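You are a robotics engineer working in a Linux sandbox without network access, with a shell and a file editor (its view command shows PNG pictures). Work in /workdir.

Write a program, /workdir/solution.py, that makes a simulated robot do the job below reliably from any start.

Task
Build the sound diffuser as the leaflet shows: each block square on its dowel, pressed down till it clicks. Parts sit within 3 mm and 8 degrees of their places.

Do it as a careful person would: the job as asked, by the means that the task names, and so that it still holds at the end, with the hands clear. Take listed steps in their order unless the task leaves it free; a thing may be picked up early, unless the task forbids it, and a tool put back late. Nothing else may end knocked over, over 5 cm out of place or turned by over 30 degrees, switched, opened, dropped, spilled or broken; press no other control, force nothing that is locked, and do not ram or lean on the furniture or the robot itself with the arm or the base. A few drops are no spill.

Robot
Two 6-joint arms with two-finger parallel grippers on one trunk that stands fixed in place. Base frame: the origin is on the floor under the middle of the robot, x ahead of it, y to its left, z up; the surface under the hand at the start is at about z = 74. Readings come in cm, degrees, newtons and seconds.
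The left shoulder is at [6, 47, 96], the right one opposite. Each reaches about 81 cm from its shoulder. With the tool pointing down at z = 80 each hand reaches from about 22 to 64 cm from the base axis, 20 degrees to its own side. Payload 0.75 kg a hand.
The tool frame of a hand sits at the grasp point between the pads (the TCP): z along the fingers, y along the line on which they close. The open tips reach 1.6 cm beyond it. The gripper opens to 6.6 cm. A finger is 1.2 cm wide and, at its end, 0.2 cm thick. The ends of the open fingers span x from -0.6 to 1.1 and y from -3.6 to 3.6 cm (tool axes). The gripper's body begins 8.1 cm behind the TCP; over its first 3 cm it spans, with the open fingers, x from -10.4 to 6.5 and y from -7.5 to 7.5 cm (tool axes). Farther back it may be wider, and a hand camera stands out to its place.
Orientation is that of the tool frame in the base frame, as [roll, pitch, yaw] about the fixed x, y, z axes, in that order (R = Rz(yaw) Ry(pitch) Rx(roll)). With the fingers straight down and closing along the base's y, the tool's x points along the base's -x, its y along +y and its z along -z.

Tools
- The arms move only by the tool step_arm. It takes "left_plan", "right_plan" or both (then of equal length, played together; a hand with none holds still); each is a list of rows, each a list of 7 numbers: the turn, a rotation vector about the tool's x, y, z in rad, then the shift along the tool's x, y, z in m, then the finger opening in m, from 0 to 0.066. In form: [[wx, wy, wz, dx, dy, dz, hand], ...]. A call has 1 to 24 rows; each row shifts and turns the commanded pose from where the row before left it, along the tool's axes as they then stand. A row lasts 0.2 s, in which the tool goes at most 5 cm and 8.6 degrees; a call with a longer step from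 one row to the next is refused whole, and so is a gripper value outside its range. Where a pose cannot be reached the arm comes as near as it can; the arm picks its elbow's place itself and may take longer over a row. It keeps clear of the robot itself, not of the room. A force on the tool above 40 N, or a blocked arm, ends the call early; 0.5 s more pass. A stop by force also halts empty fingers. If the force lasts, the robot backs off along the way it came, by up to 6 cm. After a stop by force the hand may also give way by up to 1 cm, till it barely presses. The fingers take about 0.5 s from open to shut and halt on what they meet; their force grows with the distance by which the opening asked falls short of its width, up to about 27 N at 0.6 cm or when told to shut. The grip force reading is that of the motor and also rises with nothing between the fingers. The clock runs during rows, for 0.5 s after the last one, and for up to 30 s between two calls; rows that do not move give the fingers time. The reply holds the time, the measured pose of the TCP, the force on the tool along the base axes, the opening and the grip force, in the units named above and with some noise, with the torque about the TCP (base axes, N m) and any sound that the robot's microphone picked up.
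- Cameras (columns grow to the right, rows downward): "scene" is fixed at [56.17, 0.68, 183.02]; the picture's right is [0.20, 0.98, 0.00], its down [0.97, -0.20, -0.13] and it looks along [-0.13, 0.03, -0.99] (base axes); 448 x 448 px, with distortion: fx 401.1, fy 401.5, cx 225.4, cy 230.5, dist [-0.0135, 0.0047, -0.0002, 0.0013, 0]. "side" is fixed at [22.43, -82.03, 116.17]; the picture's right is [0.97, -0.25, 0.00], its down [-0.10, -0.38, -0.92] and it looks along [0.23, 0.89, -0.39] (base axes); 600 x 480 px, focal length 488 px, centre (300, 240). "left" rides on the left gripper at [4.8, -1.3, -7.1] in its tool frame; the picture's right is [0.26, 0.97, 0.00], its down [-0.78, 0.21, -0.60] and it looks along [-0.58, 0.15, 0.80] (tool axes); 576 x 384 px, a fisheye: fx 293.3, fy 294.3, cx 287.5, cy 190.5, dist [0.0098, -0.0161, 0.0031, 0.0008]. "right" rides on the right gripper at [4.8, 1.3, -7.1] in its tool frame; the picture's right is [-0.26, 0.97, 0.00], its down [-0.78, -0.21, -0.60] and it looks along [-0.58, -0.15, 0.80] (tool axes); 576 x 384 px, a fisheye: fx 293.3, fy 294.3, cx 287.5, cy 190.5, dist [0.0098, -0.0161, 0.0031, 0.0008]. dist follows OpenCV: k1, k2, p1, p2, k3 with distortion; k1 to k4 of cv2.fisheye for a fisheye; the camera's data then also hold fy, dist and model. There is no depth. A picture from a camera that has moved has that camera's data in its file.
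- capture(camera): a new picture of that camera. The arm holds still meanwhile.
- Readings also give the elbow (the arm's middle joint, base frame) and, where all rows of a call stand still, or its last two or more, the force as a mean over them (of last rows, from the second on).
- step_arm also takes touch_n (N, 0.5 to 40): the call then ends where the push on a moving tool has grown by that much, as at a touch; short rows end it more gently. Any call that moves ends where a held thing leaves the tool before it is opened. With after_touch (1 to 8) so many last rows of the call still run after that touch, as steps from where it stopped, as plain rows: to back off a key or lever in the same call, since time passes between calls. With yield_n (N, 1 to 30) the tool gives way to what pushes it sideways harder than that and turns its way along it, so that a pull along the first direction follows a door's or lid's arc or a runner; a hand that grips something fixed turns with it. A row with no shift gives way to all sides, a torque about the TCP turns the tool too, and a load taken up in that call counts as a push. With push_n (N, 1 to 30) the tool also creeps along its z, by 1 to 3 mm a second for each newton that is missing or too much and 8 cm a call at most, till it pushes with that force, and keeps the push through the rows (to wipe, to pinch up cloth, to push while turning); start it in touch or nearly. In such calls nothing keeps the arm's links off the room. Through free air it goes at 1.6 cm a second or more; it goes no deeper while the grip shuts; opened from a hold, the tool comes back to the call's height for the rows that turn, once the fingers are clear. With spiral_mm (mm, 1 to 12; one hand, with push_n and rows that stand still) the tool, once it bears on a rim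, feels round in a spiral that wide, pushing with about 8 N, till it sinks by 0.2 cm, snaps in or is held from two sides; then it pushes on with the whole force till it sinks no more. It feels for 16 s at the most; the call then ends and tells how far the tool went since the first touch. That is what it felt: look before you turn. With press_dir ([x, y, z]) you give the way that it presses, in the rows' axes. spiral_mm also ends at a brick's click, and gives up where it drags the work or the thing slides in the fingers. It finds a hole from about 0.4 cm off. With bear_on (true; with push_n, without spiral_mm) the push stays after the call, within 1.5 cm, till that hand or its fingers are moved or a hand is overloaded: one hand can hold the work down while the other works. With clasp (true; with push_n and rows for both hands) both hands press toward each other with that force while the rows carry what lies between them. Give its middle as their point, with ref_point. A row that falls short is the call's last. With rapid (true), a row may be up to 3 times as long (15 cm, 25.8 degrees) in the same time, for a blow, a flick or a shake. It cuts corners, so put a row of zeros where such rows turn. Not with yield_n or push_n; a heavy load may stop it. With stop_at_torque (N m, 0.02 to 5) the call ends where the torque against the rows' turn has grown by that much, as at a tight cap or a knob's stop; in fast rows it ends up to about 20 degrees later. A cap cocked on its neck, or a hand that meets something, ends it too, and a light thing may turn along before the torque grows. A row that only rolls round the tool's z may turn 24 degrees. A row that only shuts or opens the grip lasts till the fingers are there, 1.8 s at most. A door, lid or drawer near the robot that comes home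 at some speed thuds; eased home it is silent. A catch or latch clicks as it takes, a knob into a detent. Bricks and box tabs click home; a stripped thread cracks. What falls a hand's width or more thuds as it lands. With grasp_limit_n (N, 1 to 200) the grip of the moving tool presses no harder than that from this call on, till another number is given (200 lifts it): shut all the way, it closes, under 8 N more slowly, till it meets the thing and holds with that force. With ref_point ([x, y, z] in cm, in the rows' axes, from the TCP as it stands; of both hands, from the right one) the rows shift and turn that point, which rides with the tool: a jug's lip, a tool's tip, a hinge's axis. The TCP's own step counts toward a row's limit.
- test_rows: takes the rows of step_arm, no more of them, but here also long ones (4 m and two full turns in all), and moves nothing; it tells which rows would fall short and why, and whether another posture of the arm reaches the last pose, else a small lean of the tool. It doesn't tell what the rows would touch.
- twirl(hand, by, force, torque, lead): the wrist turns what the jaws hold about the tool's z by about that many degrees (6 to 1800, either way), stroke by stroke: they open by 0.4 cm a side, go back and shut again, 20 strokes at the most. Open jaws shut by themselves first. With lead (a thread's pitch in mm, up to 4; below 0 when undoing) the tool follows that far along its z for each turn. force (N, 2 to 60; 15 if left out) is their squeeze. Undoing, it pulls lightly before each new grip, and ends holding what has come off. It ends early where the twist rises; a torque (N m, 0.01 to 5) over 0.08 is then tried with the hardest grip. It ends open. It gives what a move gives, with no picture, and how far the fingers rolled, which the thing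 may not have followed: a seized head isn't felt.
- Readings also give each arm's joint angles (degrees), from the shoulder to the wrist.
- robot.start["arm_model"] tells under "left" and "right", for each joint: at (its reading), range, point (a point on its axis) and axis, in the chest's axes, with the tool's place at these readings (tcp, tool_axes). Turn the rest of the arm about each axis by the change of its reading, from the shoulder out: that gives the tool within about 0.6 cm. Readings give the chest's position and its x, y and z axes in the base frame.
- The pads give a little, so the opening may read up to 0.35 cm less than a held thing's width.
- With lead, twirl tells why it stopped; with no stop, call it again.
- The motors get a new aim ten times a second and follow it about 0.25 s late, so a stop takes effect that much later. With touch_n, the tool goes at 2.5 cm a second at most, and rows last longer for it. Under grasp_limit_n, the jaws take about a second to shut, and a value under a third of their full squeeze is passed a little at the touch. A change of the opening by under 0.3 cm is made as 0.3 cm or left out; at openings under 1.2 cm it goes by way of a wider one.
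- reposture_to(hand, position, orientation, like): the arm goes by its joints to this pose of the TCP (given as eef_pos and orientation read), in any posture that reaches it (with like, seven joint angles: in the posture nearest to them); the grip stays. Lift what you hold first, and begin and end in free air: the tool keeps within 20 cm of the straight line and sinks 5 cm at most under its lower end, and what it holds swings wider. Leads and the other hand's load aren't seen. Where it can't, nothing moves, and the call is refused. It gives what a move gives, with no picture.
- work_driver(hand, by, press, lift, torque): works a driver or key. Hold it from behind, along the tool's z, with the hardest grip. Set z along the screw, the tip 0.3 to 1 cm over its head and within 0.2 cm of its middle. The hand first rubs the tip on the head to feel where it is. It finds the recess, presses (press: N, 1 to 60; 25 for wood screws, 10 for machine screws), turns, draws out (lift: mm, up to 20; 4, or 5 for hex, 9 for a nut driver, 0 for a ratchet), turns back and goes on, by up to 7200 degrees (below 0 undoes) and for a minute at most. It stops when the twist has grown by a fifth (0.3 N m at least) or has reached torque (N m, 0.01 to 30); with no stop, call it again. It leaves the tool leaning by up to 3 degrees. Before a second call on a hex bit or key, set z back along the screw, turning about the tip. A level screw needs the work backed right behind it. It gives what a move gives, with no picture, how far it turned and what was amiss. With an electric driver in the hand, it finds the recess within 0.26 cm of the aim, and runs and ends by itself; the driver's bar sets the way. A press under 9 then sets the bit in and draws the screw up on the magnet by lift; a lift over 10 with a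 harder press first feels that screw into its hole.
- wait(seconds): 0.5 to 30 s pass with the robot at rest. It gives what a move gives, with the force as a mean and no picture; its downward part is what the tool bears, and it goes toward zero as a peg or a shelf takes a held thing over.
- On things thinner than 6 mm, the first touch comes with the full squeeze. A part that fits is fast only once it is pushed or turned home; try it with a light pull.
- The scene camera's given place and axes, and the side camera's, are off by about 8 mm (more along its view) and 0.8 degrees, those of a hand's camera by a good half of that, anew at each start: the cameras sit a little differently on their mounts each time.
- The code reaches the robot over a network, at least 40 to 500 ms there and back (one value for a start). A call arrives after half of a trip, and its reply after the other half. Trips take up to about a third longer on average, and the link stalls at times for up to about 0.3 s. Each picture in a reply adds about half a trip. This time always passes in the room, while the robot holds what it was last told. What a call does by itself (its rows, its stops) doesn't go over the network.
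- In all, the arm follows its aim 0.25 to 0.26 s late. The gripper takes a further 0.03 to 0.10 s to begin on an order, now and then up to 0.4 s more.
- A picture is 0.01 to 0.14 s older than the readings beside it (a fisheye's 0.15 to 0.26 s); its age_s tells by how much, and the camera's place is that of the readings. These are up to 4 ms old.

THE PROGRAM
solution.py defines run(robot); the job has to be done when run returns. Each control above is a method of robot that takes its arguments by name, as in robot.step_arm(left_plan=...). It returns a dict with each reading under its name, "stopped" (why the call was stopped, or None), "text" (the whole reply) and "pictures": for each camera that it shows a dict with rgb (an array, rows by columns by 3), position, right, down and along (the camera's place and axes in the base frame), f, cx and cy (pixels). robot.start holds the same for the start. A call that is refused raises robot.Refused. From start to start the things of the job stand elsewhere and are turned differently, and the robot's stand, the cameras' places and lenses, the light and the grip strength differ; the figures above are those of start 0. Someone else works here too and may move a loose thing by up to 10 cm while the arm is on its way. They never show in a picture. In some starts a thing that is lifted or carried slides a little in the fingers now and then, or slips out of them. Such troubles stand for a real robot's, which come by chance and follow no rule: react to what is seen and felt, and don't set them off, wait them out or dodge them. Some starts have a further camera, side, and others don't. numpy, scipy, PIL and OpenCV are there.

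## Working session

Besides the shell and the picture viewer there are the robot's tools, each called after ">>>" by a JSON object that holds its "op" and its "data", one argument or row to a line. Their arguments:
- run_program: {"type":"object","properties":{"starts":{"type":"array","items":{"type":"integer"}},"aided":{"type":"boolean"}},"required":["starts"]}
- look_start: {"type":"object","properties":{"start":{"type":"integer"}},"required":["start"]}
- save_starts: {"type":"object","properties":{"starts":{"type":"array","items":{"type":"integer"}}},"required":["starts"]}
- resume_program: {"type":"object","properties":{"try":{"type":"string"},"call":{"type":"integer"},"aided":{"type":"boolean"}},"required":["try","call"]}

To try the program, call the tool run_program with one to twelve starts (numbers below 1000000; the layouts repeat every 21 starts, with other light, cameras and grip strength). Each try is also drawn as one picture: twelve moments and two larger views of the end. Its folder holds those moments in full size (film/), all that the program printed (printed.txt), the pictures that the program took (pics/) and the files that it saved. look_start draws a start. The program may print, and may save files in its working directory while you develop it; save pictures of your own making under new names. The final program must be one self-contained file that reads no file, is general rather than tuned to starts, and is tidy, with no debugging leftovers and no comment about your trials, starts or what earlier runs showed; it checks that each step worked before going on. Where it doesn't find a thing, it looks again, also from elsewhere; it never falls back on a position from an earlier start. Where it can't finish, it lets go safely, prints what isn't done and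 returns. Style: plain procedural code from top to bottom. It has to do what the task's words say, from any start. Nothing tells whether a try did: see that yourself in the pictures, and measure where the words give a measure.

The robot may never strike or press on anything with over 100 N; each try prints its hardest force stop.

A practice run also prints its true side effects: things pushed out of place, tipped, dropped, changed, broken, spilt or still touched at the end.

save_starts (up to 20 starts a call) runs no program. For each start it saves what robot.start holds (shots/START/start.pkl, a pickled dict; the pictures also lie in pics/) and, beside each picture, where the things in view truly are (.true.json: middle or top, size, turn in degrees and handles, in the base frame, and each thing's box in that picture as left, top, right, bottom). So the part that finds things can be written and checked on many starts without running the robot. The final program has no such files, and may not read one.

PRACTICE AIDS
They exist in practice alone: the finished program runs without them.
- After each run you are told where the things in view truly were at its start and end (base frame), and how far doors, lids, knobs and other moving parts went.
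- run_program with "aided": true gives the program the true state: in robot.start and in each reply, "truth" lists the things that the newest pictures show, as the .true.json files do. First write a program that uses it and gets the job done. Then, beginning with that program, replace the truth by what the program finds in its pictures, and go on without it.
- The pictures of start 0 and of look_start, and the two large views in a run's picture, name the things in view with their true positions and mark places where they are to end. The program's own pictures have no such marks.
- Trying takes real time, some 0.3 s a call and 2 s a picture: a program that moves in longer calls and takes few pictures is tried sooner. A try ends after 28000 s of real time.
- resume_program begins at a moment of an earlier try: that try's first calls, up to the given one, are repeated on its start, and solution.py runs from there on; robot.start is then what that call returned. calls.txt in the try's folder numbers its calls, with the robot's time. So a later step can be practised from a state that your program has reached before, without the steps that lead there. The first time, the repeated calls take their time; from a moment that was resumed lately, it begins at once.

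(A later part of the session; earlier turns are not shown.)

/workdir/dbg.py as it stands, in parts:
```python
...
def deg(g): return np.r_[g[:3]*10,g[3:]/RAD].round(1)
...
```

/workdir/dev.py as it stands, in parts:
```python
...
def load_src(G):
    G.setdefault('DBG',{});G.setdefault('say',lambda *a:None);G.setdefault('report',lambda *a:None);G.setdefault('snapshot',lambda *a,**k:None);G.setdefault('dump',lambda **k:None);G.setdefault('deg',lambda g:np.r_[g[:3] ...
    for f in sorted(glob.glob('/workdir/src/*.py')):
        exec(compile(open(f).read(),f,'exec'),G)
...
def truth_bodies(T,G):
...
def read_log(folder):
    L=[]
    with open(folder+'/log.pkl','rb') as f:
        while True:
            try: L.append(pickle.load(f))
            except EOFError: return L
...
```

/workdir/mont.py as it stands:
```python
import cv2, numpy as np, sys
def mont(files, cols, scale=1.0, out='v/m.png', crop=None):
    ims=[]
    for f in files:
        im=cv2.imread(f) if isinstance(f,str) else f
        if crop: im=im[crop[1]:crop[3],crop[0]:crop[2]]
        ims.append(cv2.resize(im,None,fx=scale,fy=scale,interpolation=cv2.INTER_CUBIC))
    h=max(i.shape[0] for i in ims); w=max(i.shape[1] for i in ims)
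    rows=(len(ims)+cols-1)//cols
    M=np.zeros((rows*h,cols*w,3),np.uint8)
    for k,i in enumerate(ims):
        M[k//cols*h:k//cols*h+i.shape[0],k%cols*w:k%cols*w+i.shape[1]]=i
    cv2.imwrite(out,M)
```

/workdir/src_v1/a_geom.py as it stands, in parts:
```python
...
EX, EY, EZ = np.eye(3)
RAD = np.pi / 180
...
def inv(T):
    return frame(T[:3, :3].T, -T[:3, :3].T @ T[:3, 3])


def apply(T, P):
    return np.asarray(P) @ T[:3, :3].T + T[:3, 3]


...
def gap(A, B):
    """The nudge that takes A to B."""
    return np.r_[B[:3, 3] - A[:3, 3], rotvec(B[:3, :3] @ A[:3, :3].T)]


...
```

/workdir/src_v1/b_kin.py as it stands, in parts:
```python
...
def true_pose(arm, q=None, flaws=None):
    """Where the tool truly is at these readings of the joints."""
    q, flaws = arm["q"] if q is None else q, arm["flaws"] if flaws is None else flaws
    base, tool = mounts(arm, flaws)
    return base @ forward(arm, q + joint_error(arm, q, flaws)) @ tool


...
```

>>> {"op": "run_program", "data": {
  "starts": [102,105,107],
  "aided": true
}}

```text
start 102: the program ran to its end; ended at 918 s after 775 calls; force stops 0; side effects: none; picture: runs/015_start102/film.png
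truly, at the start (base frame, cm): diffuser board middle [49.5, 12.0, 74.6], turned -90.0 degrees; cream diffuser block middle [57.0, 36.3, 75.2], turned 99.0 degrees; cream diffuser block middle [46.6, -12.3, 75.2], turned 45.0 degrees; cream diffuser block middle [56.2, -17.2, 75.2], turned 171.0 degrees; cream diffuser block middle [51.7, -2.9, 75.2], turned -137.0 degrees; orange diffuser block middle [45.3, 35.6, 76.0], turned 85.0 degrees; orange diffuser block middle [31.3, 3.6, 76.0], turned 80.0 degrees; orange diffuser block middle [32.3, 37.7, 76.0], turned -165.0 degrees; orange diffuser block middle [58.4, -6.9, 76.0], turned -95.0 degrees; teal diffuser block middle [67.1, 37.8, 76.0], turned -58.0 degrees; teal diffuser block middle [32.1, 17.4, 76.0], turned -6.0 degrees; teal diffuser block middle [37.2, 29.5, 76.0], turned -150.0 degrees; teal diffuser block middle [31.7, -7.1, 76.0], turned -48.0 degrees; brown diffuser block middle [55.1, 26.8, 76.0], turned 148.0 degrees; brown diffuser block middle [55.8, 47.9, 76.0], turned 168.0 degrees; brown diffuser block middle [41.6, -1.2, 76.0], turned 162.0 degrees
truly, at the end (base frame, cm): diffuser board middle [49.5, 12.0, 74.6], turned -90.0 degrees; cream diffuser block middle [57.0, 36.3, 75.2], turned 99.0 degrees; cream diffuser block middle [46.6, -12.3, 75.2], turned 45.0 degrees; cream diffuser block middle [56.2, -17.2, 75.2], turned 171.0 degrees; cream diffuser block middle [51.7, -2.9, 75.2], turned -137.0 degrees; orange diffuser block middle [45.3, 35.6, 76.0], turned 85.0 degrees; orange diffuser block middle [31.3, 3.6, 76.0], turned 80.0 degrees; orange diffuser block middle [32.3, 37.7, 76.0], turned -165.0 degrees; orange diffuser block middle [58.4, -6.9, 76.0], turned -95.0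 degrees; teal diffuser block middle [67.1, 37.8, 76.0], turned -58.0 degrees; teal diffuser block middle [32.1, 17.4, 76.0], turned -6.0 degrees; teal diffuser block middle [37.2, 29.5, 76.0], turned -150.0 degrees; teal diffuser block middle [31.7, -7.1, 76.0], turned -48.0 degrees; brown diffuser block middle [55.1, 26.8, 76.0], turned 148.0 degrees; brown diffuser block middle [55.8, 47.9, 76.0], turned 168.0 degrees; brown diffuser block middle [41.6, -1.2, 76.0], turned 162.0 degrees

start 105: the program ran to its end; ended at 853 s after 775 calls; force stops 0; side effects: none; picture: runs/015_start105/film.png
truly, at the start (base frame, cm): diffuser board middle [42.7, 4.4, 74.6], turned 87.0 degrees; cream diffuser block middle [35.7, 18.4, 75.2], turned -78.0 degrees; cream diffuser block middle [33.8, -11.7, 75.2], turned -101.0 degrees; cream diffuser block middle [34.9, -29.9, 75.2], turned 162.0 degrees; cream diffuser block middle [47.6, -28.6, 75.2], turned 134.0 degrees; orange diffuser block middle [34.1, 26.0, 76.0], turned -125.0 degrees; orange diffuser block middle [56.0, 21.7, 76.0], turned 171.0 degrees; orange diffuser block middle [44.7, 22.9, 76.0], turned -23.0 degrees; orange diffuser block middle [44.7, -11.0, 76.0], turned 59.0 degrees; teal diffuser block middle [56.9, 33.9, 76.0], turned -8.0 degrees; teal diffuser block middle [33.4, -20.4, 76.0], turned -67.0 degrees; teal diffuser block middle [61.1, 10.5, 76.0], turned 64.0 degrees; teal diffuser block middle [71.2, -25.0, 76.0], turned -13.0 degrees; brown diffuser block middle [58.9, -7.9, 76.0], turned 55.0 degrees; brown diffuser block middle [34.3, 36.1, 76.0], turned 130.0 degrees; brown diffuser block middle [48.9, -19.6, 76.0], turned 24.0 degrees
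truly, at the end (base frame, cm): diffuser board middle [42.7, 4.4, 74.6], turned 87.0 degrees; cream diffuser block middle [35.7, 18.4, 75.2], turned -78.0 degrees; cream diffuser block middle [33.8, -11.7, 75.2], turned -101.0 degrees; cream diffuser block middle [34.9, -29.9, 75.2], turned 162.0 degrees; cream diffuser block middle [47.6, -28.6, 75.2], turned 134.0 degrees; orange diffuser block middle [34.1, 26.0, 76.0], turned -125.0 degrees; orange diffuser block middle [56.0, 21.7, 76.0], turned 171.0 degrees; orange diffuser block middle [44.7, 22.9, 76.0], turned -23.0 degrees; orange diffuser block middle [44.7, -11.0, 76.0], turned 59.0 degrees; teal diffuser block middle [56.9, 33.9, 76.0], turned -8.0 degrees; teal diffuser block middle [33.4, -20.4, 76.0], turned -67.0 degrees; teal diffuser block middle [61.1, 10.5, 76.0], turned 64.0 degrees; teal diffuser block middle [71.2, -25.0, 76.0], turned -13.0 degrees; brown diffuser block middle [58.9, -7.9, 76.0], turned 55.0 degrees; brown diffuser block middle [34.3, 36.1, 76.0], turned 130.0 degrees; brown diffuser block middle [48.9, -19.6, 76.0], turned 24.0 degrees

start 107: the program ran to its end; ended at 950 s after 775 calls; force stops 0; side effects: none; picture: runs/015_start107/film.png
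truly, at the start (base frame, cm): diffuser board middle [49.5, 7.0, 74.6], turned -90.0 degrees; cream diffuser block middle [31.3, 5.2, 75.2], turned -10.0 degrees; cream diffuser block middle [30.7, -14.0, 75.2], turned 176.0 degrees; cream diffuser block middle [50.6, -7.3, 75.2], turned 155.0 degrees; cream diffuser block middle [33.7, -2.5, 75.2], turned -3.0 degrees; orange diffuser block middle [37.1, 35.8, 76.0], turned 161.0 degrees; orange diffuser block middle [33.5, 17.8, 76.0], turned 105.0 degrees; orange diffuser block middle [55.9, 41.8, 76.0], turned -21.0 degrees; orange diffuser block middle [58.7, -13.7, 76.0], turned -21.0 degrees; teal diffuser block middle [59.9, 22.7, 76.0], turned 73.0 degrees; teal diffuser block middle [39.4, -19.6, 76.0], turned 18.0 degrees; teal diffuser block middle [44.7, 41.4, 76.0], turned 83.0 degrees; teal diffuser block middle [40.1, -11.3, 76.0], turned -155.0 degrees; brown diffuser block middle [48.1, 25.0, 76.0], turned -39.0 degrees; brown diffuser block middle [62.8, 34.4, 76.0], turned 172.0 degrees; brown diffuser block middle [59.2, -25.7, 76.0], turned 106.0 degrees
truly, at the end (base frame, cm): diffuser board middle [49.5, 7.0, 74.6], turned -90.0 degrees; cream diffuser block middle [31.3, 5.2, 75.2], turned -10.0 degrees; cream diffuser block middle [30.7, -14.0, 75.2], turned 176.0 degrees; cream diffuser block middle [50.6, -7.3, 75.2], turned 155.0 degrees; cream diffuser block middle [33.7, -2.5, 75.2], turned -3.0 degrees; orange diffuser block middle [37.1, 35.8, 76.0], turned 161.0 degrees; orange diffuser block middle [33.5, 17.8, 76.0], turned 105.0 degrees; orange diffuser block middle [55.9, 41.8, 76.0], turned -21.0 degrees; orange diffuser block middle [58.7, -13.7, 76.0], turned -21.0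 degrees; teal diffuser block middle [59.9, 22.7, 76.0], turned 73.0 degrees; teal diffuser block middle [39.4, -19.6, 76.0], turned 18.0 degrees; teal diffuser block middle [44.7, 41.4, 76.0], turned 83.0 degrees; teal diffuser block middle [40.1, -11.3, 76.0], turned -155.0 degrees; brown diffuser block middle [48.1, 25.0, 76.0], turned -39.0 degrees; brown diffuser block middle [62.8, 34.4, 76.0], turned 172.0 degrees; brown diffuser block middle [59.2, -25.7, 76.0], turned 106.0 degrees
```

```bash
cd /workdir; cat > t35.py <<'EOF'
from dev import *
import sys
L=sum([pickle.load(open(F+'/e9.pkl','rb')) for F in sys.argv[1:]],[])
for m in sorted({l[1] for l in L}):
    A=np.array([l[2] for l in L if l[1]==m]);r=np.hypot(A[...,1],A[...,2])*10
    print(m,len(A),'radial rms',np.sqrt((A[...,1]**2).mean(0))*10,'tang',np.sqrt((A[...,2]**2).mean(0))*10,'| last2 50/90/max',np.percentile(r[:,-2:],[50,90,100]),'z',A[:,-1,3].mean().round(2),A[:,-1,3].std().round(2),'dz std',np.diff(A[:,-4:,3]).std().round(3),'tilt',A[:,-1,4].mean().round(2))
EOF
python3 t35.py runs/015_*
```

```text
A 42 radial rms [0.65 0.51 0.87 0.86 0.75 0.9  0.78 0.72] tang [0.64 0.55 0.53 0.58 0.6  0.54 0.51 0.56] | last2 50/90/max [0.74 1.44 2.06] z -0.01 0.12 dz std 0.165 tilt 0.21
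C 42 radial rms [0.72 0.87 0.91 0.76 0.87 0.93 0.73 0.9 ] tang [0.6  0.47 0.54 0.55 0.81 0.72 0.61 0.6 ] | last2 50/90/max [0.69 1.53 3.05] z 0.02 0.27 dz std 0.092 tilt 0.36
D 42 radial rms [0.72 0.77 0.69 0.56 1.08 0.96 0.88 0.85] tang [0.63 0.61 0.45 0.4  0.82 0.64 0.52 0.52] | last2 50/90/max [0.64 1.59 2.65] z 0.03 0.31 dz std 0.134 tilt 0.35
E 42 radial rms [0.51 0.57 0.72 0.63 0.95 1.   1.   0.56] tang [0.52 0.51 0.5  0.59 0.53 0.56 0.52 0.63] | last2 50/90/max [0.71 1.39 3.64] z -0.04 0.29 dz std 0.128 tilt 0.34
F 42 radial rms [0.72 0.93 0.82 0.84 1.06 1.07] tang [0.71 0.53 0.49 0.78 0.75 0.68] | last2 50/90/max [0.86 2.15 3.61] z -0.01 0.35 dz std 0.136 tilt 0.39
```

```bash
cd /workdir; n=$(grep -n '\[189\]' runs/013_start100/out.txt | cut -d: -f1); sed -n "$n,+42p" runs/013_start100/out.txt | cut -c1-210; python3 - <<'EOF'
from dev import *
mont([cv2.imread('runs/013_start100/k%03d.jpg'%n) for n in (191,192,193,194)],2,0.68,'v/a.png')
EOF
```

```text
      [189] left known 16 right 9 vague [] wrong [] sup 325/330
      [190] scene known 16 right 2 vague [] wrong [] sup 42/44
  FETCH (2, 0) brown [ 54.52 -23.15  76.  ] [-0.99 -0.17  0.  ] cost 3.0 right grip [-0.75  0.    4.4 ] [ 0.57 -0.   -0.82] [ 0.82 -0.    0.57] clock 884.4
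      travel left [ 26.  50. 105.] k 2 len 65 risk 0.0 fault 0.00 goal [ -8.05 -31.02 121.4   -0.06  89.97  -5.32]
      travel right [ 50.18 -23.89  81.2 ] k 2 len 77 risk 0.5 fault 0.00 goal [  36.99   30.71  120.91 -137.98   33.66  154.62]
      [191] right known 16 right 2 vague [] wrong [] sup 149/153
    hover miss [ 1.5  0.4 -0.  -0.5 -0.4 -0.1] moved [-0.4 -0.4 -0.  -0.  -0.  -0.3] True
    grip miss [ 0.6 -2.5 -1.5 -0.1 -0.3 -0.5] [-1.9 -1.7  2.9]
        held 0.0 59.0 55.0 1898.0 13.0
      [192] right known 15 right 2 vague [] wrong [] sup 18/23
    hold change [-0.9  3.1  1.2 -0.2  1.3 -0.2] True ((59.0, 55.0), 1898.0, 13.0) width 3.92
    station 0 [42.11  8.33 80.2 ] cost 1.4 seat [ inf 1.35  inf  inf]
      travel right [42.11  7.55 95.97] k 2 len 74 risk 0.7 fault 0.00 goal [ 51.15  49.01  39.12  20.13  68.34 133.94]
        held 0.0 61.0 53.0 1925.0 13.0
      [193] right known 15 right 9 vague [] wrong [] sup 196/213
    hold change [ 0.6  0.1 -0.4 -0.2  0.7  0.3] True ((61.0, 53.0), 1925.0, 13.0) width 3.92
        held 0.0 63.0 40.0 1915.0 8.0
        held 0.7 62.0 40.0 1899.0 6.0
        held 1.4 53.0 18.0 1520.0 8.0
        held None 147.0 138.0 1925.0 10.0
      [194] right known 15 right 9 vague [1] wrong [] sup 213/244
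    hold change [ -5.3  -0.5  -4.8   0.4 -10.9   0.5] True ((147.0, 138.0), 1925.0, 10.0) width 3.92
    line up [-0.08  0.08  5.5 ] read [-0.53  9.95 16.85] seen [-1.12 -7.43 17.74] turn [9.2 0.3 0.4] [ 0.7  6.  18.2]
        held 0.0 143.0 86.0 2006.0 0.0
        held 0.7 141.0 81.0 1966.0 0.0
        held 1.4 131.0 41.0 1645.0 0.0
        held None 150.0 134.0 2259.0 1.0
      [195] right known 15 right 7 vague [] wrong [] sup 203/217
    hold change [ -3.5   0.   -6.6  -0.8 -10.8   0.8] True ((150.0, 134.0), 2259.0, 1.0) width 3.95
    line up [-0.08  0.08  5.5 ] read [-0.96  7.2  16.71] seen [ 0.3  -8.63 18.63] turn [9.1 0.6 1.8] [ 0.3  6.9 21.5]
        held 0.0 151.0 77.0 2479.0 0.0
        held 0.7 151.0 53.0 2233.0 0.0
        held 1.4 135.0 39.0 1708.0 3.0
        held None 160.0 57.0 3010.0 69.0
      [196] right known 15 right 5 vague [2, 6, 12] wrong [] sup 160/228
    hold change [0. 0. 0. 0. 0. 0.] False ((160.0, 57.0), 3010.0, 69.0) width 3.98
    line up [-0.08  0.08  5.5 ] read [ 1.41  5.77 16.64] seen [ 1.96  4.1  15.91] turn [-1.6 -0.1  0.6] [ 3.6  8.4 26.9]
        held 0.0 148.0 43.0 2170.0 1.0
        held 0.7 147.0 45.0 2124.0 0.0
        held 1.4 134.0 37.0 1668.0 0.0
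        held None 160.0 59.0 3046.0 57.0
      [197] right known 15 right 5 vague [2, 6, 7, 12] wrong [] sup 158/226
    hold change [0. 0. 0. 0. 0. 0.] False ((160.0, 59.0), 3046.0, 57.0) width 3.98
```

View /workdir/v/a.png

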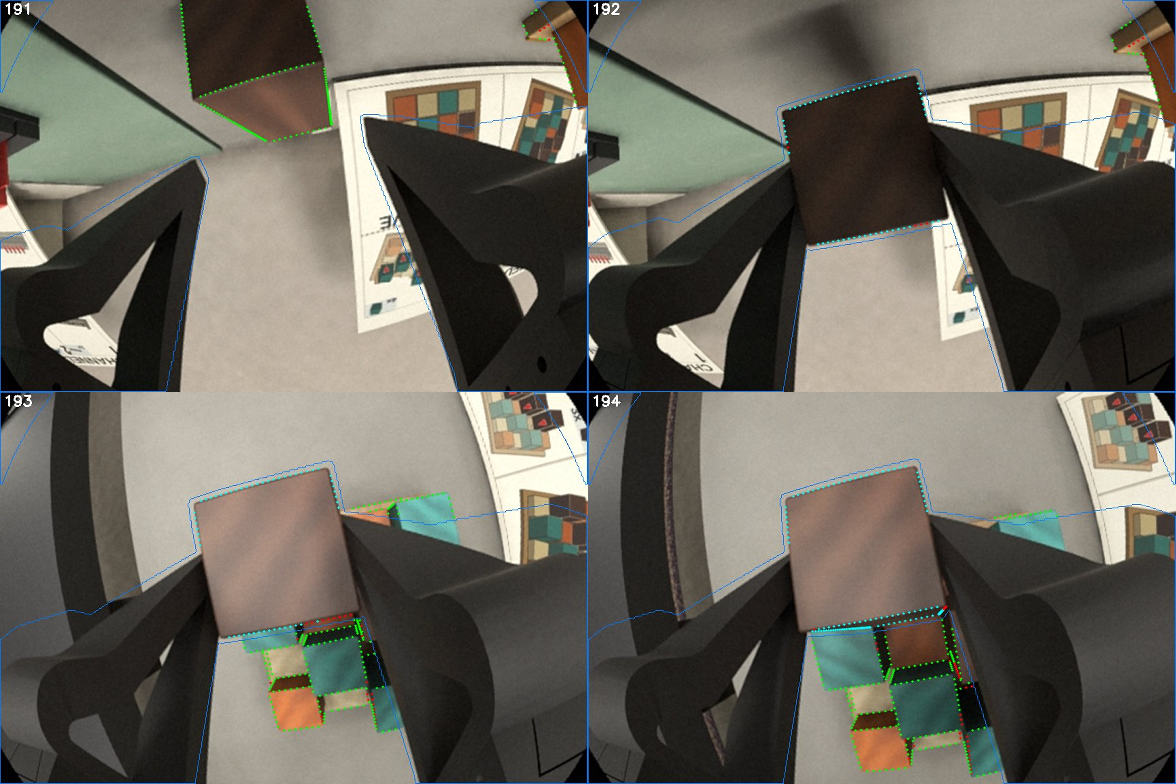

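```bash
cd /workdir; grep -c "hold change.*False" runs/013_*/out.txt; grep -h "hold change" runs/013_*/out.txt | wc -l; cat > t36.py <<'EOF'
# hold changes by lean/kind: first look after pick vs later
from dev import *
import sys,collections
load_src(globals())
R=collections.defaultdict(list)
for F in sys.argv[1:]:
    L=read_log(F);B={l['n']:l for l in L if l['what']=='before'};last=-9
    for l in L:
        if l['what']!='look' or not l['arm'].get('held') or l['arm']['held']['askew']: continue
        h=l['arm']['held'];a=[a for a in B[l['n']]['world']['arms'] if a['name']==l['source']][0];h0=a['held']['hold']
        first=l['n']!=last+1;last=l['n']
        eye=apply(inv(h['hold']),l['mount'][:3,3]);y=np.abs(h['hold'][1,:3]).argmax();off=eye[1-y] if y<2 else 9
        foot=-EZ*h['half'][2];d=apply(h['hold'],foot)-apply(h0,foot)
        R[(h['kind'],'blind' if abs(off)<3.2 else 'graze' if abs(off)<5 else 'good',first)].append(np.r_[gap(h0,h['hold'])[4]/RAD,d@np.cross(EY,h['hold'][:3,2])*10,h['seen']])
for k in sorted(R):
    A=np.array(R[k]);print(k,len(A),'pitch |50/90/max|',np.percentile(abs(A[:,0]),[50,90,100]),'mean',A[:,0].mean().round(2),'foot mm',np.percentile(abs(A[:,1]),[50,90,100]),'unseen',(1-A[:,2]).sum())
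EOF
python3 t36.py runs/013_*
```

```text
runs/013_start100/out.txt:9
runs/013_start101/out.txt:2
runs/013_start102/out.txt:0
runs/013_start103/out.txt:2
runs/013_start104/out.txt:4
runs/013_start105/out.txt:2
runs/013_start106/out.txt:0
runs/013_start107/out.txt:1
runs/013_start108/out.txt:2
runs/013_start109/out.txt:1
1165
('brown', 'blind', False) 40 pitch |50/90/max| [ 0.25  1.82 39.25] mean -1.37 foot mm [ 0.4   3.07 44.42] unseen 1.0
('brown', 'blind', True) 4 pitch |50/90/max| [0.65 1.18 1.34] mean 0.29 foot mm [0.52 0.99 1.09] unseen 0.0
('brown', 'good', False) 203 pitch |50/90/max| [ 0.1   0.63 16.01] mean -0.12 foot mm [ 0.17  0.95 24.33] unseen 3.0
('brown', 'good', True) 39 pitch |50/90/max| [0.31 0.95 7.83] mean -0.04 foot mm [ 0.3   1.07 24.1 ] unseen 0.0
('brown', 'graze', False) 7 pitch |50/90/max| [ 0.    4.32 10.79] mean -1.54 foot mm [ 0.    6.72 16.79] unseen 6.0
('cream', 'blind', False) 16 pitch |50/90/max| [0.12 0.6  0.98] mean 0.01 foot mm [0.05 0.18 0.38] unseen 0.0
('cream', 'blind', True) 1 pitch |50/90/max| [0.17 0.17 0.17] mean 0.17 foot mm [1.07 1.07 1.07] unseen 0.0
('cream', 'good', False) 125 pitch |50/90/max| [0.17 1.71 4.64] mean -0.08 foot mm [0.1  0.62 1.89] unseen 0.0
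('cream', 'good', True) 33 pitch |50/90/max| [0.78 1.16 1.69] mean -0.46 foot mm [0.64 1.57 2.38] unseen 0.0
('cream', 'graze', False) 57 pitch |50/90/max| [0.05 0.27 1.83] mean 0.03 foot mm [0.02 0.08 0.29] unseen 0.0
('cream', 'graze', True) 15 pitch |50/90/max| [0.48 0.81 0.93] mean -0.4 foot mm [0.36 0.68 1.59] unseen 0.0
('orange', 'blind', False) 18 pitch |50/90/max| [0.06 0.55 4.79] mean -0.24 foot mm [0.04 0.3  2.84] unseen 0.0
('orange', 'blind', True) 4 pitch |50/90/max| [0.95 1.97 2.23] mean 0.93 foot mm [0.51 0.77 0.86] unseen 0.0
('orange', 'good', False) 154 pitch |50/90/max| [ 0.15  1.01 19.68] mean -0.02 foot mm [0.09 0.8  4.71] unseen 0.0
('orange', 'good', True) 52 pitch |50/90/max| [ 0.33  0.57 18.86] mean -0.28 foot mm [ 0.39  0.91 21.08] unseen 1.0
('orange', 'graze', False) 15 pitch |50/90/max| [0.07 0.9  1.38] mean 0.21 foot mm [0.04 0.42 0.73] unseen 0.0
('orange', 'graze', True) 3 pitch |50/90/max| [0.7  1.21 1.33] mean -0.85 foot mm [1.16 1.8  1.96] unseen 0.0
('teal', 'blind', False) 25 pitch |50/90/max| [0.12 0.66 1.67] mean -0.13 foot mm [0.14 0.77 1.81] unseen 0.0
('teal', 'blind', True) 3 pitch |50/90/max| [0.18 0.21 0.22] mean -0.19 foot mm [1.4  1.64 1.7 ] unseen 0.0
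('teal', 'good', False) 249 pitch |50/90/max| [0.15 0.83 4.27] mean 0.01 foot mm [ 0.12  0.77 23.67] unseen 0.0
('teal', 'good', True) 46 pitch |50/90/max| [0.23 0.56 0.75] mean 0.05 foot mm [0.44 1.03 1.34] unseen 0.0
('teal', 'graze', False) 34 pitch |50/90/max| [0.1  0.58 1.36] mean 0.16 foot mm [0.12 0.38 1.47] unseen 0.0
('teal', 'graze', True) 10 pitch |50/90/max| [0.16 0.39 0.52] mean -0.09 foot mm [0.58 0.96 1.07] unseen 0.0
```

```bash
cd /workdir; cat > t37.py <<'EOF'
# hold outliers vs truth
from dev import *
import sys,collections
load_src(globals())
for F in sys.argv[1:]:
    L=read_log(F);B={l['n']:l for l in L if l['what']=='before'}
    for l in L:
        if l['what']!='look' or not l['arm'].get('held') or l['arm']['held']['askew']: continue
        h=l['arm']['held'];a=[a for a in B[l['n']]['world']['arms'] if a['name']==l['source']][0];h0=a['held']['hold']
        foot=-EZ*h['half'][2];d=apply(h['hold'],foot)-apply(h0,foot);d[1]=0;err=None
        if l['truth']:
            H=l['rig']@h['hold'];th=[t for t in l['truth'] if t['name'].startswith(h['kind'])]
            offs=[]
            for b in truth_bodies(l['truth'],globals()):
                m=[t for t in l['things'] if t['kind']==b['kind'] and t['state'] in('loose','seated') and np.linalg.norm((t['T']-b['T'])[:3,3])<1.5]
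                if m: offs.append((m[0]['T']-b['T'])[:3,3])
            if th and offs:
                t=min(th,key=lambda t:np.linalg.norm(t['centre']-H[:3,3]));err=np.r_[(H[:3,3]-t['centre']-np.median(offs,0))*10,np.degrees(np.arccos(abs(H[2,2])))-min(t['tilt'],180-t['tilt'])]
        if np.linalg.norm(d)>.35 or not h['seen'] or err is not None and (np.linalg.norm(err[:3])>5 or abs(err[3])>3):
            print(F[-3:],l['n'],h['kind'],'seen',h['seen'],'change',deg(gap(h0,h['hold']))[[0,2,4]],'err',None if err is None else err.round(1),'w',l['arm']['width'])
EOF
python3 t37.py runs/013_*
```

```text
100 194 brown seen True change [ -5.3  -4.8 -10.9] err [0.8 0.3 0.6 0.2] w 3.92
100 195 brown seen True change [ -3.5  -6.6 -10.8] err [ 0.9 -0.   1.5  0.1] w 3.95
100 196 brown seen False change [0. 0. 0.] err [ 1.1  5.5 -0.6 -6.4] w 3.98
100 197 brown seen False change [0. 0. 0.] err [ 1.9  6.1 -1.4 -7.6] w 3.98
100 198 brown seen False change [0. 0. 0.] err [ 2.1  5.7 -2.8 -8.9] w 3.98
100 199 brown seen False change [0. 0. 0.] err [ 0.8  6.8 -4.  -8.9] w 3.98
100 200 brown seen False change [0. 0. 0.] err [ 1.6  6.3 -3.4 -9.9] w 3.98
100 201 brown seen False change [0. 0. 0.] err [  1.5   6.4  -3.7 -11. ] w 3.98
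100 202 brown seen True change [  1.6 -11.7 -16. ] err [ 2.5 -2.2  2.2  2.1] w 3.98
100 203 brown seen False change [0. 0. 0.] err [  0.5   6.6  -1.  -12.5] w 3.95
100 204 brown seen False change [0. 0. 0.] err [  1.6   5.8  -2.  -12.9] w 3.98
100 205 brown seen False change [0. 0. 0.] err None w 3.98
101 51 orange seen True change [ 0.6  3.  -2.8] err [ 1.2 -1.2 -0.1  0.5] w 3.89
101 118 teal seen True change [ 2.7  4.1 -1.5] err [ 0.2 -0.1  0.4  0.4] w 3.89
101 132 teal seen True change [-2.2  3.8  1.1] err [-0.2  1.   0.6  0.6] w 3.89
102 13 cream seen True change [-2.2  1.1  0.1] err [-3.5  5.   0.1 -0. ] w 3.88
102 21 cream seen True change [-1.5  1.3 -0.7] err [ 4.3 -3.6 -0.  -0.2] w 3.94
102 190 brown seen True change [-4.5 -7.1 -9.9] err [-0.3  8.8  4.2  9.2] w 3.91
102 191 brown seen True change [0.1 0.2 0.3] err [ -0.2   9.    2.4 -10.8] w 3.91
102 192 brown seen True change [ 0.1 -0.2  0. ] err [-0.3  9.4  2.2 -9.8] w 3.91
102 193 brown seen True change [-0.6 -1.4 -1.6] err [ 0.1 10.5  2.9 -9.3] w 3.91
102 194 brown seen True change [0.5 1.6 1.5] err [ -0.3   8.5   2.2 -10.4] w 3.91
102 195 brown seen True change [0.8 0.8 1.8] err [ 0.3  7.7  2.1 -8.3] w 3.91
102 196 brown seen True change [1.5 2.3 2.1] err [ 0.7  3.8  1.8 -4. ] w 3.91
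103 179 brown seen True change [-0.9  1.4 -2.3] err [ 1.2 -0.4  2.6  0.5] w 3.9
104 31 cream seen True change [-1.  -1.2 -1.2] err [-4.2 -2.8  0.2  0.8] w 3.94
104 206 brown seen True change [ -8.2 -12.1 -39.2] err None w 3.94
105 87 orange seen True change [ 2.2 20.9  0.4] err [-0.1 -1.1  0.1 -0.3] w 3.88
105 150 teal seen True change [ 2.6  2.5 -1.9] err [ 0.5  0.3 -0.  -1. ] w 3.92
105 223 brown seen True change [-16.8  14.3  -2.3] err [ 0.2  2.5  2.5 -2.6] w 3.92
106 96 orange seen True change [0.  4.4 1.5] err [ 1.5  3.8  0.7 -0.7] w 3.9
106 123 teal seen True change [-1.8 23.8  0.2] err [-0.1 -1.1 -0.1 -0.5] w 3.9
106 159 teal seen True change [ 0.9  3.6 -3.4] err [-0.2 -0.4  0.4 -0.2] w 3.9
106 174 brown seen True change [ 1.7  4.2 -2.5] err [ 0.4 -1.4  1.7  0.2] w 3.9
106 191 brown seen True change [ 1.6 20.4 -0.1] err [ 0.7 -1.9  1.2 -0.3] w 3.94
107 144 teal seen True change [-0.8  1.3 -3.3] err [-1.4  0.2  0.4  0.2] w 3.9
107 176 brown seen False change [0. 0. 0.] err [ 0.3 -0.4  1.1  0.3] w 3.9
107 181 brown seen True change [ 0.1  4.7 -0.2] err [ 0.2  1.1  1.  -0.2] w 3.9
108 26 cream seen True change [-2.3 -0.1  0.2] err [-2.8 -6.   0.4  0.7] w 3.92
108 58 orange seen True change [-2.7  9.3 19.7] err [ 9.6  1.2 -1.6 19.7] w 3.89
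108 77 orange seen True change [ 0.1  0.3 -1.2] err [-4.5 -2.4  0.6 -0.5] w 3.94
108 83 orange seen True change [ 1.2  0.9 -0.1] err [-5.1 -2.1 -0.4 -0.4] w 3.89
108 125 teal seen True change [ 0.9  4.2 -1. ] err [-0.3 -0.7  0.8 -0.2] w 3.89
108 149 teal seen True change [-0.9  1.4 -4.3] err [-0.5  0.9  1.   0.3] w 3.89
109 14 cream seen True change [0.  0.1 0.1] err [-3.9  3.2  0.4  0.5] w 3.92
109 18 cream seen True change [-0.6 -0.6  0.4] err [-3.6  3.9  0.7  0.5] w 3.92
109 38 cream seen True change [ 0.8 -4.5 -2.4] err [ 0.2 -2.5  2.9  1.6] w 3.92
109 41 cream seen True change [ 0.7 -4.2 -1.9] err [ 0.1 -2.4  2.9  1. ] w 3.92
109 42 cream seen True change [-0.6  4.   2.1] err [-0.2 -0.6 -0.2 -1.1] w 3.92
109 126 orange seen False change [0. 0. 0.] err [-4.1  3.4  0.3  0.1] w 3.88
```

```bash
cd /workdir; python3 - <<'EOF'
from dev import *
mont([cv2.imread('runs/013_start%d/k%03d.jpg'%n) for n in ((108,57),(108,58),(109,38),(107,176),(109,126),(102,190))],2,0.68,'v/a.png')
EOF
n=$(grep -n '\[56\]' runs/013_start108/out.txt | cut -d: -f1); sed -n "$n,+22p" runs/013_start108/out.txt | cut -c1-210
```

```text
      [56] left known 15 right 10 vague [] wrong [] sup 337/347
    hold change [-0.2  0.1  0.8 -0.  -0.3 -0.1] True ((84.0, 74.0), 2518.0, 0.0) width 3.89
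        held 0.0 84.0 82.0 2516.0 0.0
      [57] left known 15 right 11 vague [] wrong [] sup 375/393
    hold change [ 0.   0.   0.  -0.1  0.2 -0. ] True ((84.0, 82.0), 2516.0, 0.0) width 3.89
    line up [0.07 0.09 3.  ] read [-0.21  0.06 -0.13] seen [-0.39 -0.   -0.96] turn [ 0.1 -0.  -0. ] [ 1.5 -2.9 -1.4]
    level 2.5 foot [ 0.92  1.22 18.22] [-2.4  4.   0.7]
        held 0.0 58.0 52.0 2158.0 364.0
        held 0.7 54.0 28.0 1870.0 639.0
        held 1.4 52.0 30.0 1559.0 757.0
        held None 50.0 37.0 2027.0 0.0
      WRONG [('cream', (2, 3), ([43.26,  3.98, 76.45]), ([55.,  4.]), 0.0, 1350.0), ('cream', (3, 0), ([49.47, -7.86, 76.45]), ([27., 22.]), 72.0, 103.0), ('cream', (3, 2), ([48.16,  0.47, 76.45]), ([57., 32.])
      [58] left known 10 right 8 vague [] wrong [] sup 326/368
    hold change [-2.7 -0.5  9.3  0.1 19.7 -0.1] True ((50.0, 37.0), 2027.0, 0.0) width 3.89
SETBACK the board has moved 304.3
      [59] scene known 15 right 12 vague [] wrong [] sup 199/210
    station 60 [42. 32. 76.] cost 5.9 seat [inf inf inf inf]
      travel left [42.41 33.78 80.13] k 2 len 50 risk 0.4 fault 0.00 goal [ 15.73  23.46 111.72  11.8   47.27  86.07]
        held 0.0 77.0 38.0 2215.0 0.0
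        held 0.7 118.0 36.0 1991.0 0.0
        held 1.4 69.0 12.0 1672.0 0.0
        held None 85.0 85.0 2561.0 1.0
      [60] left known 15 right 0 vague [] wrong [] sup 3/3
```

View /workdir/v/a.png

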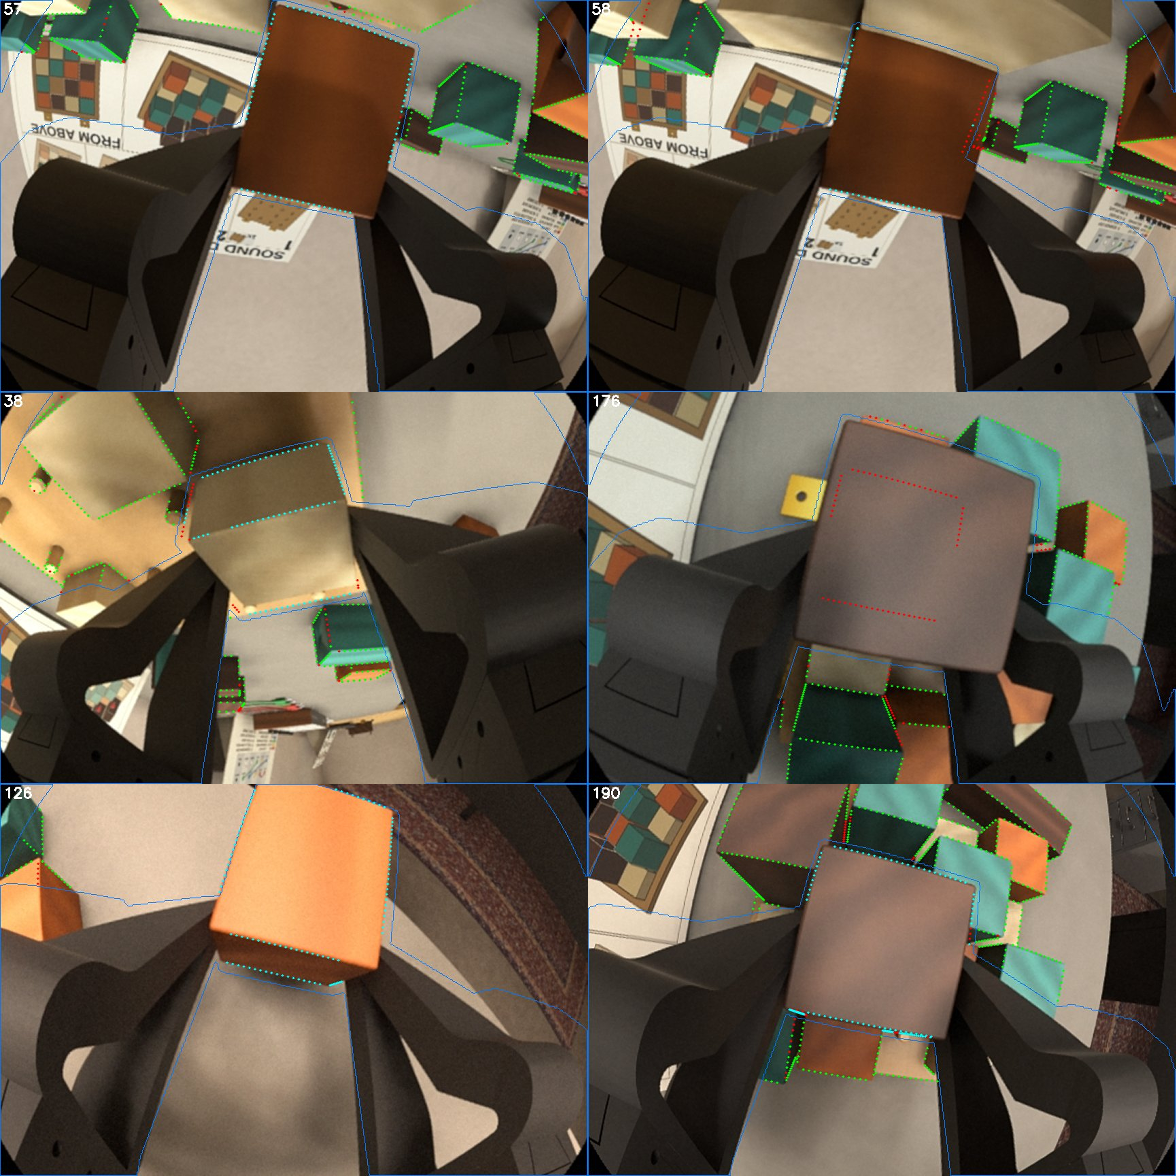

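```bash
cd /workdir; for p in "109 38" "109 41" "107 176" "109 126" "102 190"; do set -- $p; echo == $p; grep -B5 "\[$2\]" runs/013_start$1/out.txt | grep "held"; done; grep -h "held 0.0" runs/013_*/out.txt | awk '{s=$4/($3+10); b=int(s*10); h[b]++} END{for(i=0;i<=10;i++) printf "%d:%d ",i,h[i]; print ""}'
```

```text
== 109 38
        held 0.7 99.0 95.0 1869.0 0.0
        held 0.0 103.0 85.0 2021.0 0.0
== 109 41
        held 0.0 99.0 83.0 2000.0 0.0
== 107 176
        held 0.0 96.0 90.0 10.0 3646.0
        held 0.7 84.0 36.0 10.0 3050.0
        held 1.4 76.0 32.0 9.0 2625.0
        held None 59.0 0.0 0.0 1526.0
== 109 126
        held 0.0 105.0 105.0 1765.0 1011.0
        held 0.7 106.0 105.0 1764.0 1011.0
        held 1.4 116.0 55.0 1421.0 982.0
        held None 105.0 105.0 1765.0 1011.0
== 102 190
        held 0.0 72.0 55.0 2396.0 6.0
        held 0.7 72.0 57.0 2396.0 7.0
        held 1.4 60.0 17.0 1945.0 1.0
        held None 139.0 121.0 2398.0 3.0
0:0 1:1 2:8 3:4 4:4 5:4 6:23 7:127 8:746 9:236 10:0 
```

```bash
cd /workdir; for f in runs/013_*; do grep -B3 -A1 "left the tool" $f/out.txt | grep -v "held 0\|\] left\|\] right" | cut -c1-330; done | head -70
```

```text
    hold change [ 0.9 -3.5  0.2  0.5 -2.   1.9] True ((88.0, 77.0), 2501.0, 5.0) width 3.96
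    station 0 [49.96  4.46 80.2 ] cost 2.2 seat [2.16  inf  inf  inf]
      travel right [49.35  4.48 96.27] k 2 len 59 risk 0.5 fault 0.00 goal [ 62.66  56.42  32.91 -49.48  66.96  70.9 ]
      STOP ['clock: 1019.1', "right joints allow a turn about the tool's z of: [200.0, -150.0]", 'stopped in row 6 (right hand): the held thing left the tool; the commanded pose is now the measured one']
SETBACK the right arm was stopped 1019.1
    hold change [-0.7  0.5 -1.   0.2  0.5 -0.1] True ((149.0, 146.0), 4039.0, 0.0) width 3.9
    station 13 [55.   31.   77.75] cost 4.0 seat [inf inf inf inf]
      travel left [55.15 30.75 80.39] k 2 len 57 risk 3.5 fault 0.00 goal [ 15.66  37.61  85.19  10.33  46.78 -45.77]
      STOP ['clock: 769.1', "left joints allow a turn about the tool's z of: [180.0, -160.0]", 'stopped in row 5 (left hand): the held thing left the tool; the commanded pose is now the measured one']
SETBACK the left arm was stopped 769.1
    hold change [-0.4  1.4 -0.2 -0.1  0.  -0.1] True ((80.0, 77.0), 4997.0, 2.0) width 3.92
    station 75 [ 38. -16.  76.] cost 6.1 seat [inf inf inf inf]
      travel right [ 38.16 -16.31  78.62] k 2 len 25 risk 0.0 fault 0.00 goal [ 44.23  33.28  96.69  -1.17  50.51 107.62]
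      STOP ['clock: 949.4', "right joints allow a turn about the tool's z of: [120.0, -220.0]", 'stopped in row 6 (right hand): the held thing left the tool; the commanded pose is now the measured one']
SETBACK the right arm was stopped 949.4
--
    hover miss [-3.3 -1.  -5.2 -0.1  0.6 -0.8] moved [-0.4 -0.4 -0.   0.  -0.  -0.7] True
    grip miss [ 1.4  1.7  0.2  0.2 -0.3 -0. ] [-2.6 -2.   2.9]
      STOP ['clock: 1013.0', "right joints allow a turn about the tool's z of: [140.0, -200.0]", 'stopped in row 6 (right hand): the held thing left the tool; the commanded pose is now the measured one']
SETBACK the right arm was stopped 1013.0
    hold change [-0.1 -0.5  0.3 -0.1 -0.   0.8] True ((63.0, 63.0), 3463.0, 4.0) width 3.9
    station 0 [36.17  0.99 80.2 ] cost 2.2 seat [ inf 2.22 2.22  inf]
      travel left [36.18  1.36 94.99] k 2 len 50 risk 0.5 fault 0.00 goal [ 44.24  21.45  99.65  69.5   39.74 -96.32]
      STOP ['clock: 1041.8', "left joints allow a turn about the tool's z of: [150.0, -190.0]", 'stopped in row 10 (left hand): the held thing left the tool; the commanded pose is now the measured one']
SETBACK the left arm was stopped 1041.8
    hold change [ 1.2 -4.5  0.9  1.  -0.1  0.9] True ((87.0, 87.0), 1909.0, 0.0) width 3.89
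    station 0 [44.5  -4.37 77.7 ] cost 1.2 seat [1.19 4.19  inf  inf]
      travel right [43.79 -4.46 82.44] k 2 len 50 risk 0.5 fault 0.00 goal [ 59.77  38.33  91.18 -62.14  35.61 100.77]
      STOP ['clock: 421.4', "right joints allow a turn about the tool's z of: [190.0, -160.0]", 'stopped in row 5 (right hand): the held thing left the tool; the commanded pose is now the measured one']
SETBACK the right arm was stopped 421.4
--
    hold change [ 1.  -4.   1.2 -0.6 -0.7  4. ] True ((120.0, 120.0), 2890.0, 7.0) width 3.97
    station 0 [45.17 -8.51 80.2 ] cost 1.1 seat [1.11 1.11  inf  inf]
      travel right [45.22 -9.27 92.52] k 2 len 46 risk 1.1 fault 0.00 goal [ 30.58  28.5   86.29  51.42  54.27 -94.41]
      STOP ['clock: 874.7', "right joints allow a turn about the tool's z of: [230.0, -110.0]", 'stopped in row 4 (right hand): the held thing left the tool; the commanded pose is now the measured one']
SETBACK the right arm was stopped 874.7
```

```bash
cd /workdir; grep -n "fingers met" -B7 runs/013_start108/out.txt | grep -v "travel" | head -60 | cut -c1-230
```

```text
155-  holes [(([60.73, 13.73, 76.  ]), 0.0)]
157-      [44] left known 16 right 10 vague [0] wrong [] sup 307/356
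158-  FETCH (3, 3) orange [41.47 12.95 76.  ] [-0.53  0.85  0.  ] cost 3.7 left grip [ 0.32 -0.    2.26] [-0.71  0.   -0.71] [ 0.71 -0.   -0.71] clock 227.4
160-      [45] left known 16 right 8 vague [] wrong [] sup 522/535
161-    hover miss [-0.5 -1.  -0.5 -0.7 -0.2  0.3] moved [ 0.1  0.2  0.  -0.   0.  -0. ] True
162:SETBACK the fingers met something 235.8
--
167-  holes [(([60.71, 13.71, 76.  ]), 0.0)]
169-      [48] left known 16 right 12 vague [] wrong [] sup 549/602
170-  FETCH (3, 3) orange [41.46 12.99 76.  ] [-0.53  0.85  0.  ] cost 3.6 left grip [ 0.32 -0.    2.26] [-0.71  0.   -0.71] [ 0.71 -0.   -0.71] clock 256.8
172-      [49] left known 16 right 8 vague [] wrong [] sup 485/525
173-    hover miss [ 0.3 -1.1  1.1 -0.1 -0.4 -0.2] moved [ 0.1  0.4  0.  -0.   0.  -0.1] True
174:SETBACK the fingers met something 263.8
175-      [50] scene known 16 right 14 vague [] wrong [] sup 244/256
176-  FETCH (3, 3) orange [41.47 13.03 76.  ] [-0.52  0.85  0.  ] cost 3.6 left grip [ 0.32 -0.    2.26] [-0.71  0.   -0.71] [ 0.71 -0.   -0.71] clock 266.5
178-      WRONG [('brown', None, ([43.85, 21.79, 76.  ]), ([50., 14.]), 498.0, 92.0)]
179-        try brown [(0.0, 382, ([42.07, 20.66, 79.  ])), (0.0, 371, ([42.11, 23.64, 76.  ]))]
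180-      [51] left known 15 right 7 vague [] wrong [] sup 452/474
181-    hover miss [ 1.4 -2.7  3.5 -0.4 -0.7 -0.2] moved [ 0.  -0.2  0.  -0.   0.   0.1] True
182:SETBACK the fingers met something 271.4
--
287-    set down miss [-0.2 -1.9 -0.8 -0.2  0.2  0. ] [1.5 0.8 6.7]
288-      [78] right known 16 right 7 vague [0] wrong [] sup 304/350
289-      [79] scene known 16 right 15 vague [] wrong [] sup 248/260
290-  FETCH (2, 1) orange [ 34.01 -28.81  76.  ] [-0.36  0.93  0.  ] cost 1.8 right grip [ 0.32 -0.    0.81] [-0.71  0.   -0.71] [ 0.71 -0.   -0.71] clock 401.8
292-      [80] right known 16 right 3 vague [] wrong [] sup 167/182
293-    hover miss [-1.4 -3.6  2.  -0.1  0.8  0.1] moved [ 0.2 -0.1  0.   0.  -0.   0.5] True
294:SETBACK the fingers met something 408.1
--
356-      [94] right known 16 right 9 vague [4] wrong [] sup 537/584
357-      [95] scene known 16 right 11 vague [] wrong [] sup 160/169
358-  FETCH (0, 3) orange [41.33 13.01 76.  ] [-0.53  0.85  0.  ] cost 3.7 left grip [ 0.32 -0.    1.11] [-0.71  0.   -0.71] [ 0.71 -0.   -0.71] clock 473.4
361-      [96] left known 16 right 10 vague [] wrong [] sup 526/559
362-    hover miss [ 4.2 -1.8  5.3 -0.5 -1.2 -0.8] moved [ 0.3 -0.5  0.  -0.   0.  -0.4] True
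363:SETBACK the fingers met something 487.4
364-      [97] scene known 16 right 15 vague [] wrong [] sup 236/247
365-  FETCH (0, 3) orange [41.36 12.96 76.  ] [-0.52  0.85  0.  ] cost 3.6 left grip [ 0.32 -0.    1.11] [-0.71  0.   -0.71] [ 0.71 -0.   -0.71] clock 490.0
367-      [98] left known 16 right 10 vague [] wrong [] sup 528/559
368-    hover miss [ 1.9 -0.6  4.4 -0.3 -0.6 -0.2] moved [-0.1 -0.   0.  -0.   0.  -0.1] True
369:SETBACK the fingers met something 494.6
```

```bash
cd /workdir; python3 - <<'EOF'
from dev import *
load_src(globals())
F='runs/013_start108';L=read_log(F)
mont([cv2.imread(F+'/k%03d.jpg'%n) for n in (45,49,80,96)],2,0.68,'v/a.png')
for i,l in enumerate(L):
    if l['what']=='look' and l['n'] in (45,49,80,96,98):
        f=[x for x in L[i+1:i+5] if x['what']=='follow'];a=l['arm'];print(l['n'],'fl',a['flaws'][:6]/RAD,'mount',a['mount'][:3,3],'opening',a['opening'],a['width'])
        for x in f: print('    ',x['n'],'goal',true_pose(a,x['goal'])[:3,3],'miss',deg(gap(true_pose(a,x['goal']),true_pose(a,x['q']))),(x['q']-x['goal'])/RAD)
EOF
```

```text
45 fl [ 0.94 -0.1   1.33 -1.98 -2.75 -0.42] mount [ 5.14 -1.55 -7.73] opening 5.6 5.63
     6 goal [40.29 14.9  76.31] miss [ 0.9 -8.  11.2 -0.9 -1.5 -1.5] [ 0.43 -1.13 -0.31 -1.21  0.37  0.18]
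     6 goal [40.39 14.09 81.42] miss [-0.7  1.3 -4.1  0.7  0.5 -0.2] [-0.05  0.41 -0.19 -1.23 -0.45  0.95]
49 fl [ 0.93 -0.07  1.32 -1.99 -2.77 -0.43] mount [ 5.14 -1.55 -7.73] opening 5.6 5.63
     6 goal [40.28 14.96 76.31] miss [-0.2 -8.4 12.1 -0.4 -1.9 -1.8] [ 0.76 -1.42 -0.12 -0.44 -0.02 -0.94]
     6 goal [40.26 14.11 81.51] miss [-0.4  2.4 -2.6  0.4  0.4  0.4] [-0.06  0.12  0.17  0.23 -0.39  0.01]
80 fl [-0.1  -0.25  0.5  -1.68  1.74 -0.75] mount [ 5.69  1.65 -7.86] opening 5.6 5.63
     6 goal [ 33.72 -28.06  76.32] miss [ 3.2  3.3  6.8  0.8 -1.7 -0.7] [ 0.08 -0.93 -0.25 -0.33  0.48  1.29]
     6 goal [ 34.07 -27.73  80.99] miss [ 0.4  0.4 -1.1  0.   0.2  0.3] [-0.01  0.12 -0.01 -0.09 -0.27 -0.25]
96 fl [ 1.06 -0.05  1.01 -2.01 -2.79 -0.4 ] mount [ 5.14 -1.55 -7.73] opening 5.6 5.57
     6 goal [40.77 13.91 76.32] miss [ 0.1 -7.4  9.2 -0.9 -1.2 -1.2] [ 0.47 -0.84 -0.22 -0.58  0.55 -0.07]
     6 goal [40.78 13.16 81.22] miss [-1.4  1.1 -4.5  0.4  0.4  0.5] [ 0.23  0.43  0.15  1.37 -0.33 -0.83]
98 fl [ 1.06 -0.04  1.   -2.01 -2.8  -0.41] mount [ 5.14 -1.55 -7.73] opening 5.6 5.57
     6 goal [40.77 13.91 76.32] miss [-0.1 -6.2  8.7 -0.3 -1.3 -1.4] [ 0.52 -0.98 -0.18 -0.6  -0.05 -0.42]
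     6 goal [40.78 13.29 81.19] miss [-1.3  1.6 -5.2  0.2  0.9  0.7] [ 0.03  0.54  0.1   0.51 -0.14  0.27]
```

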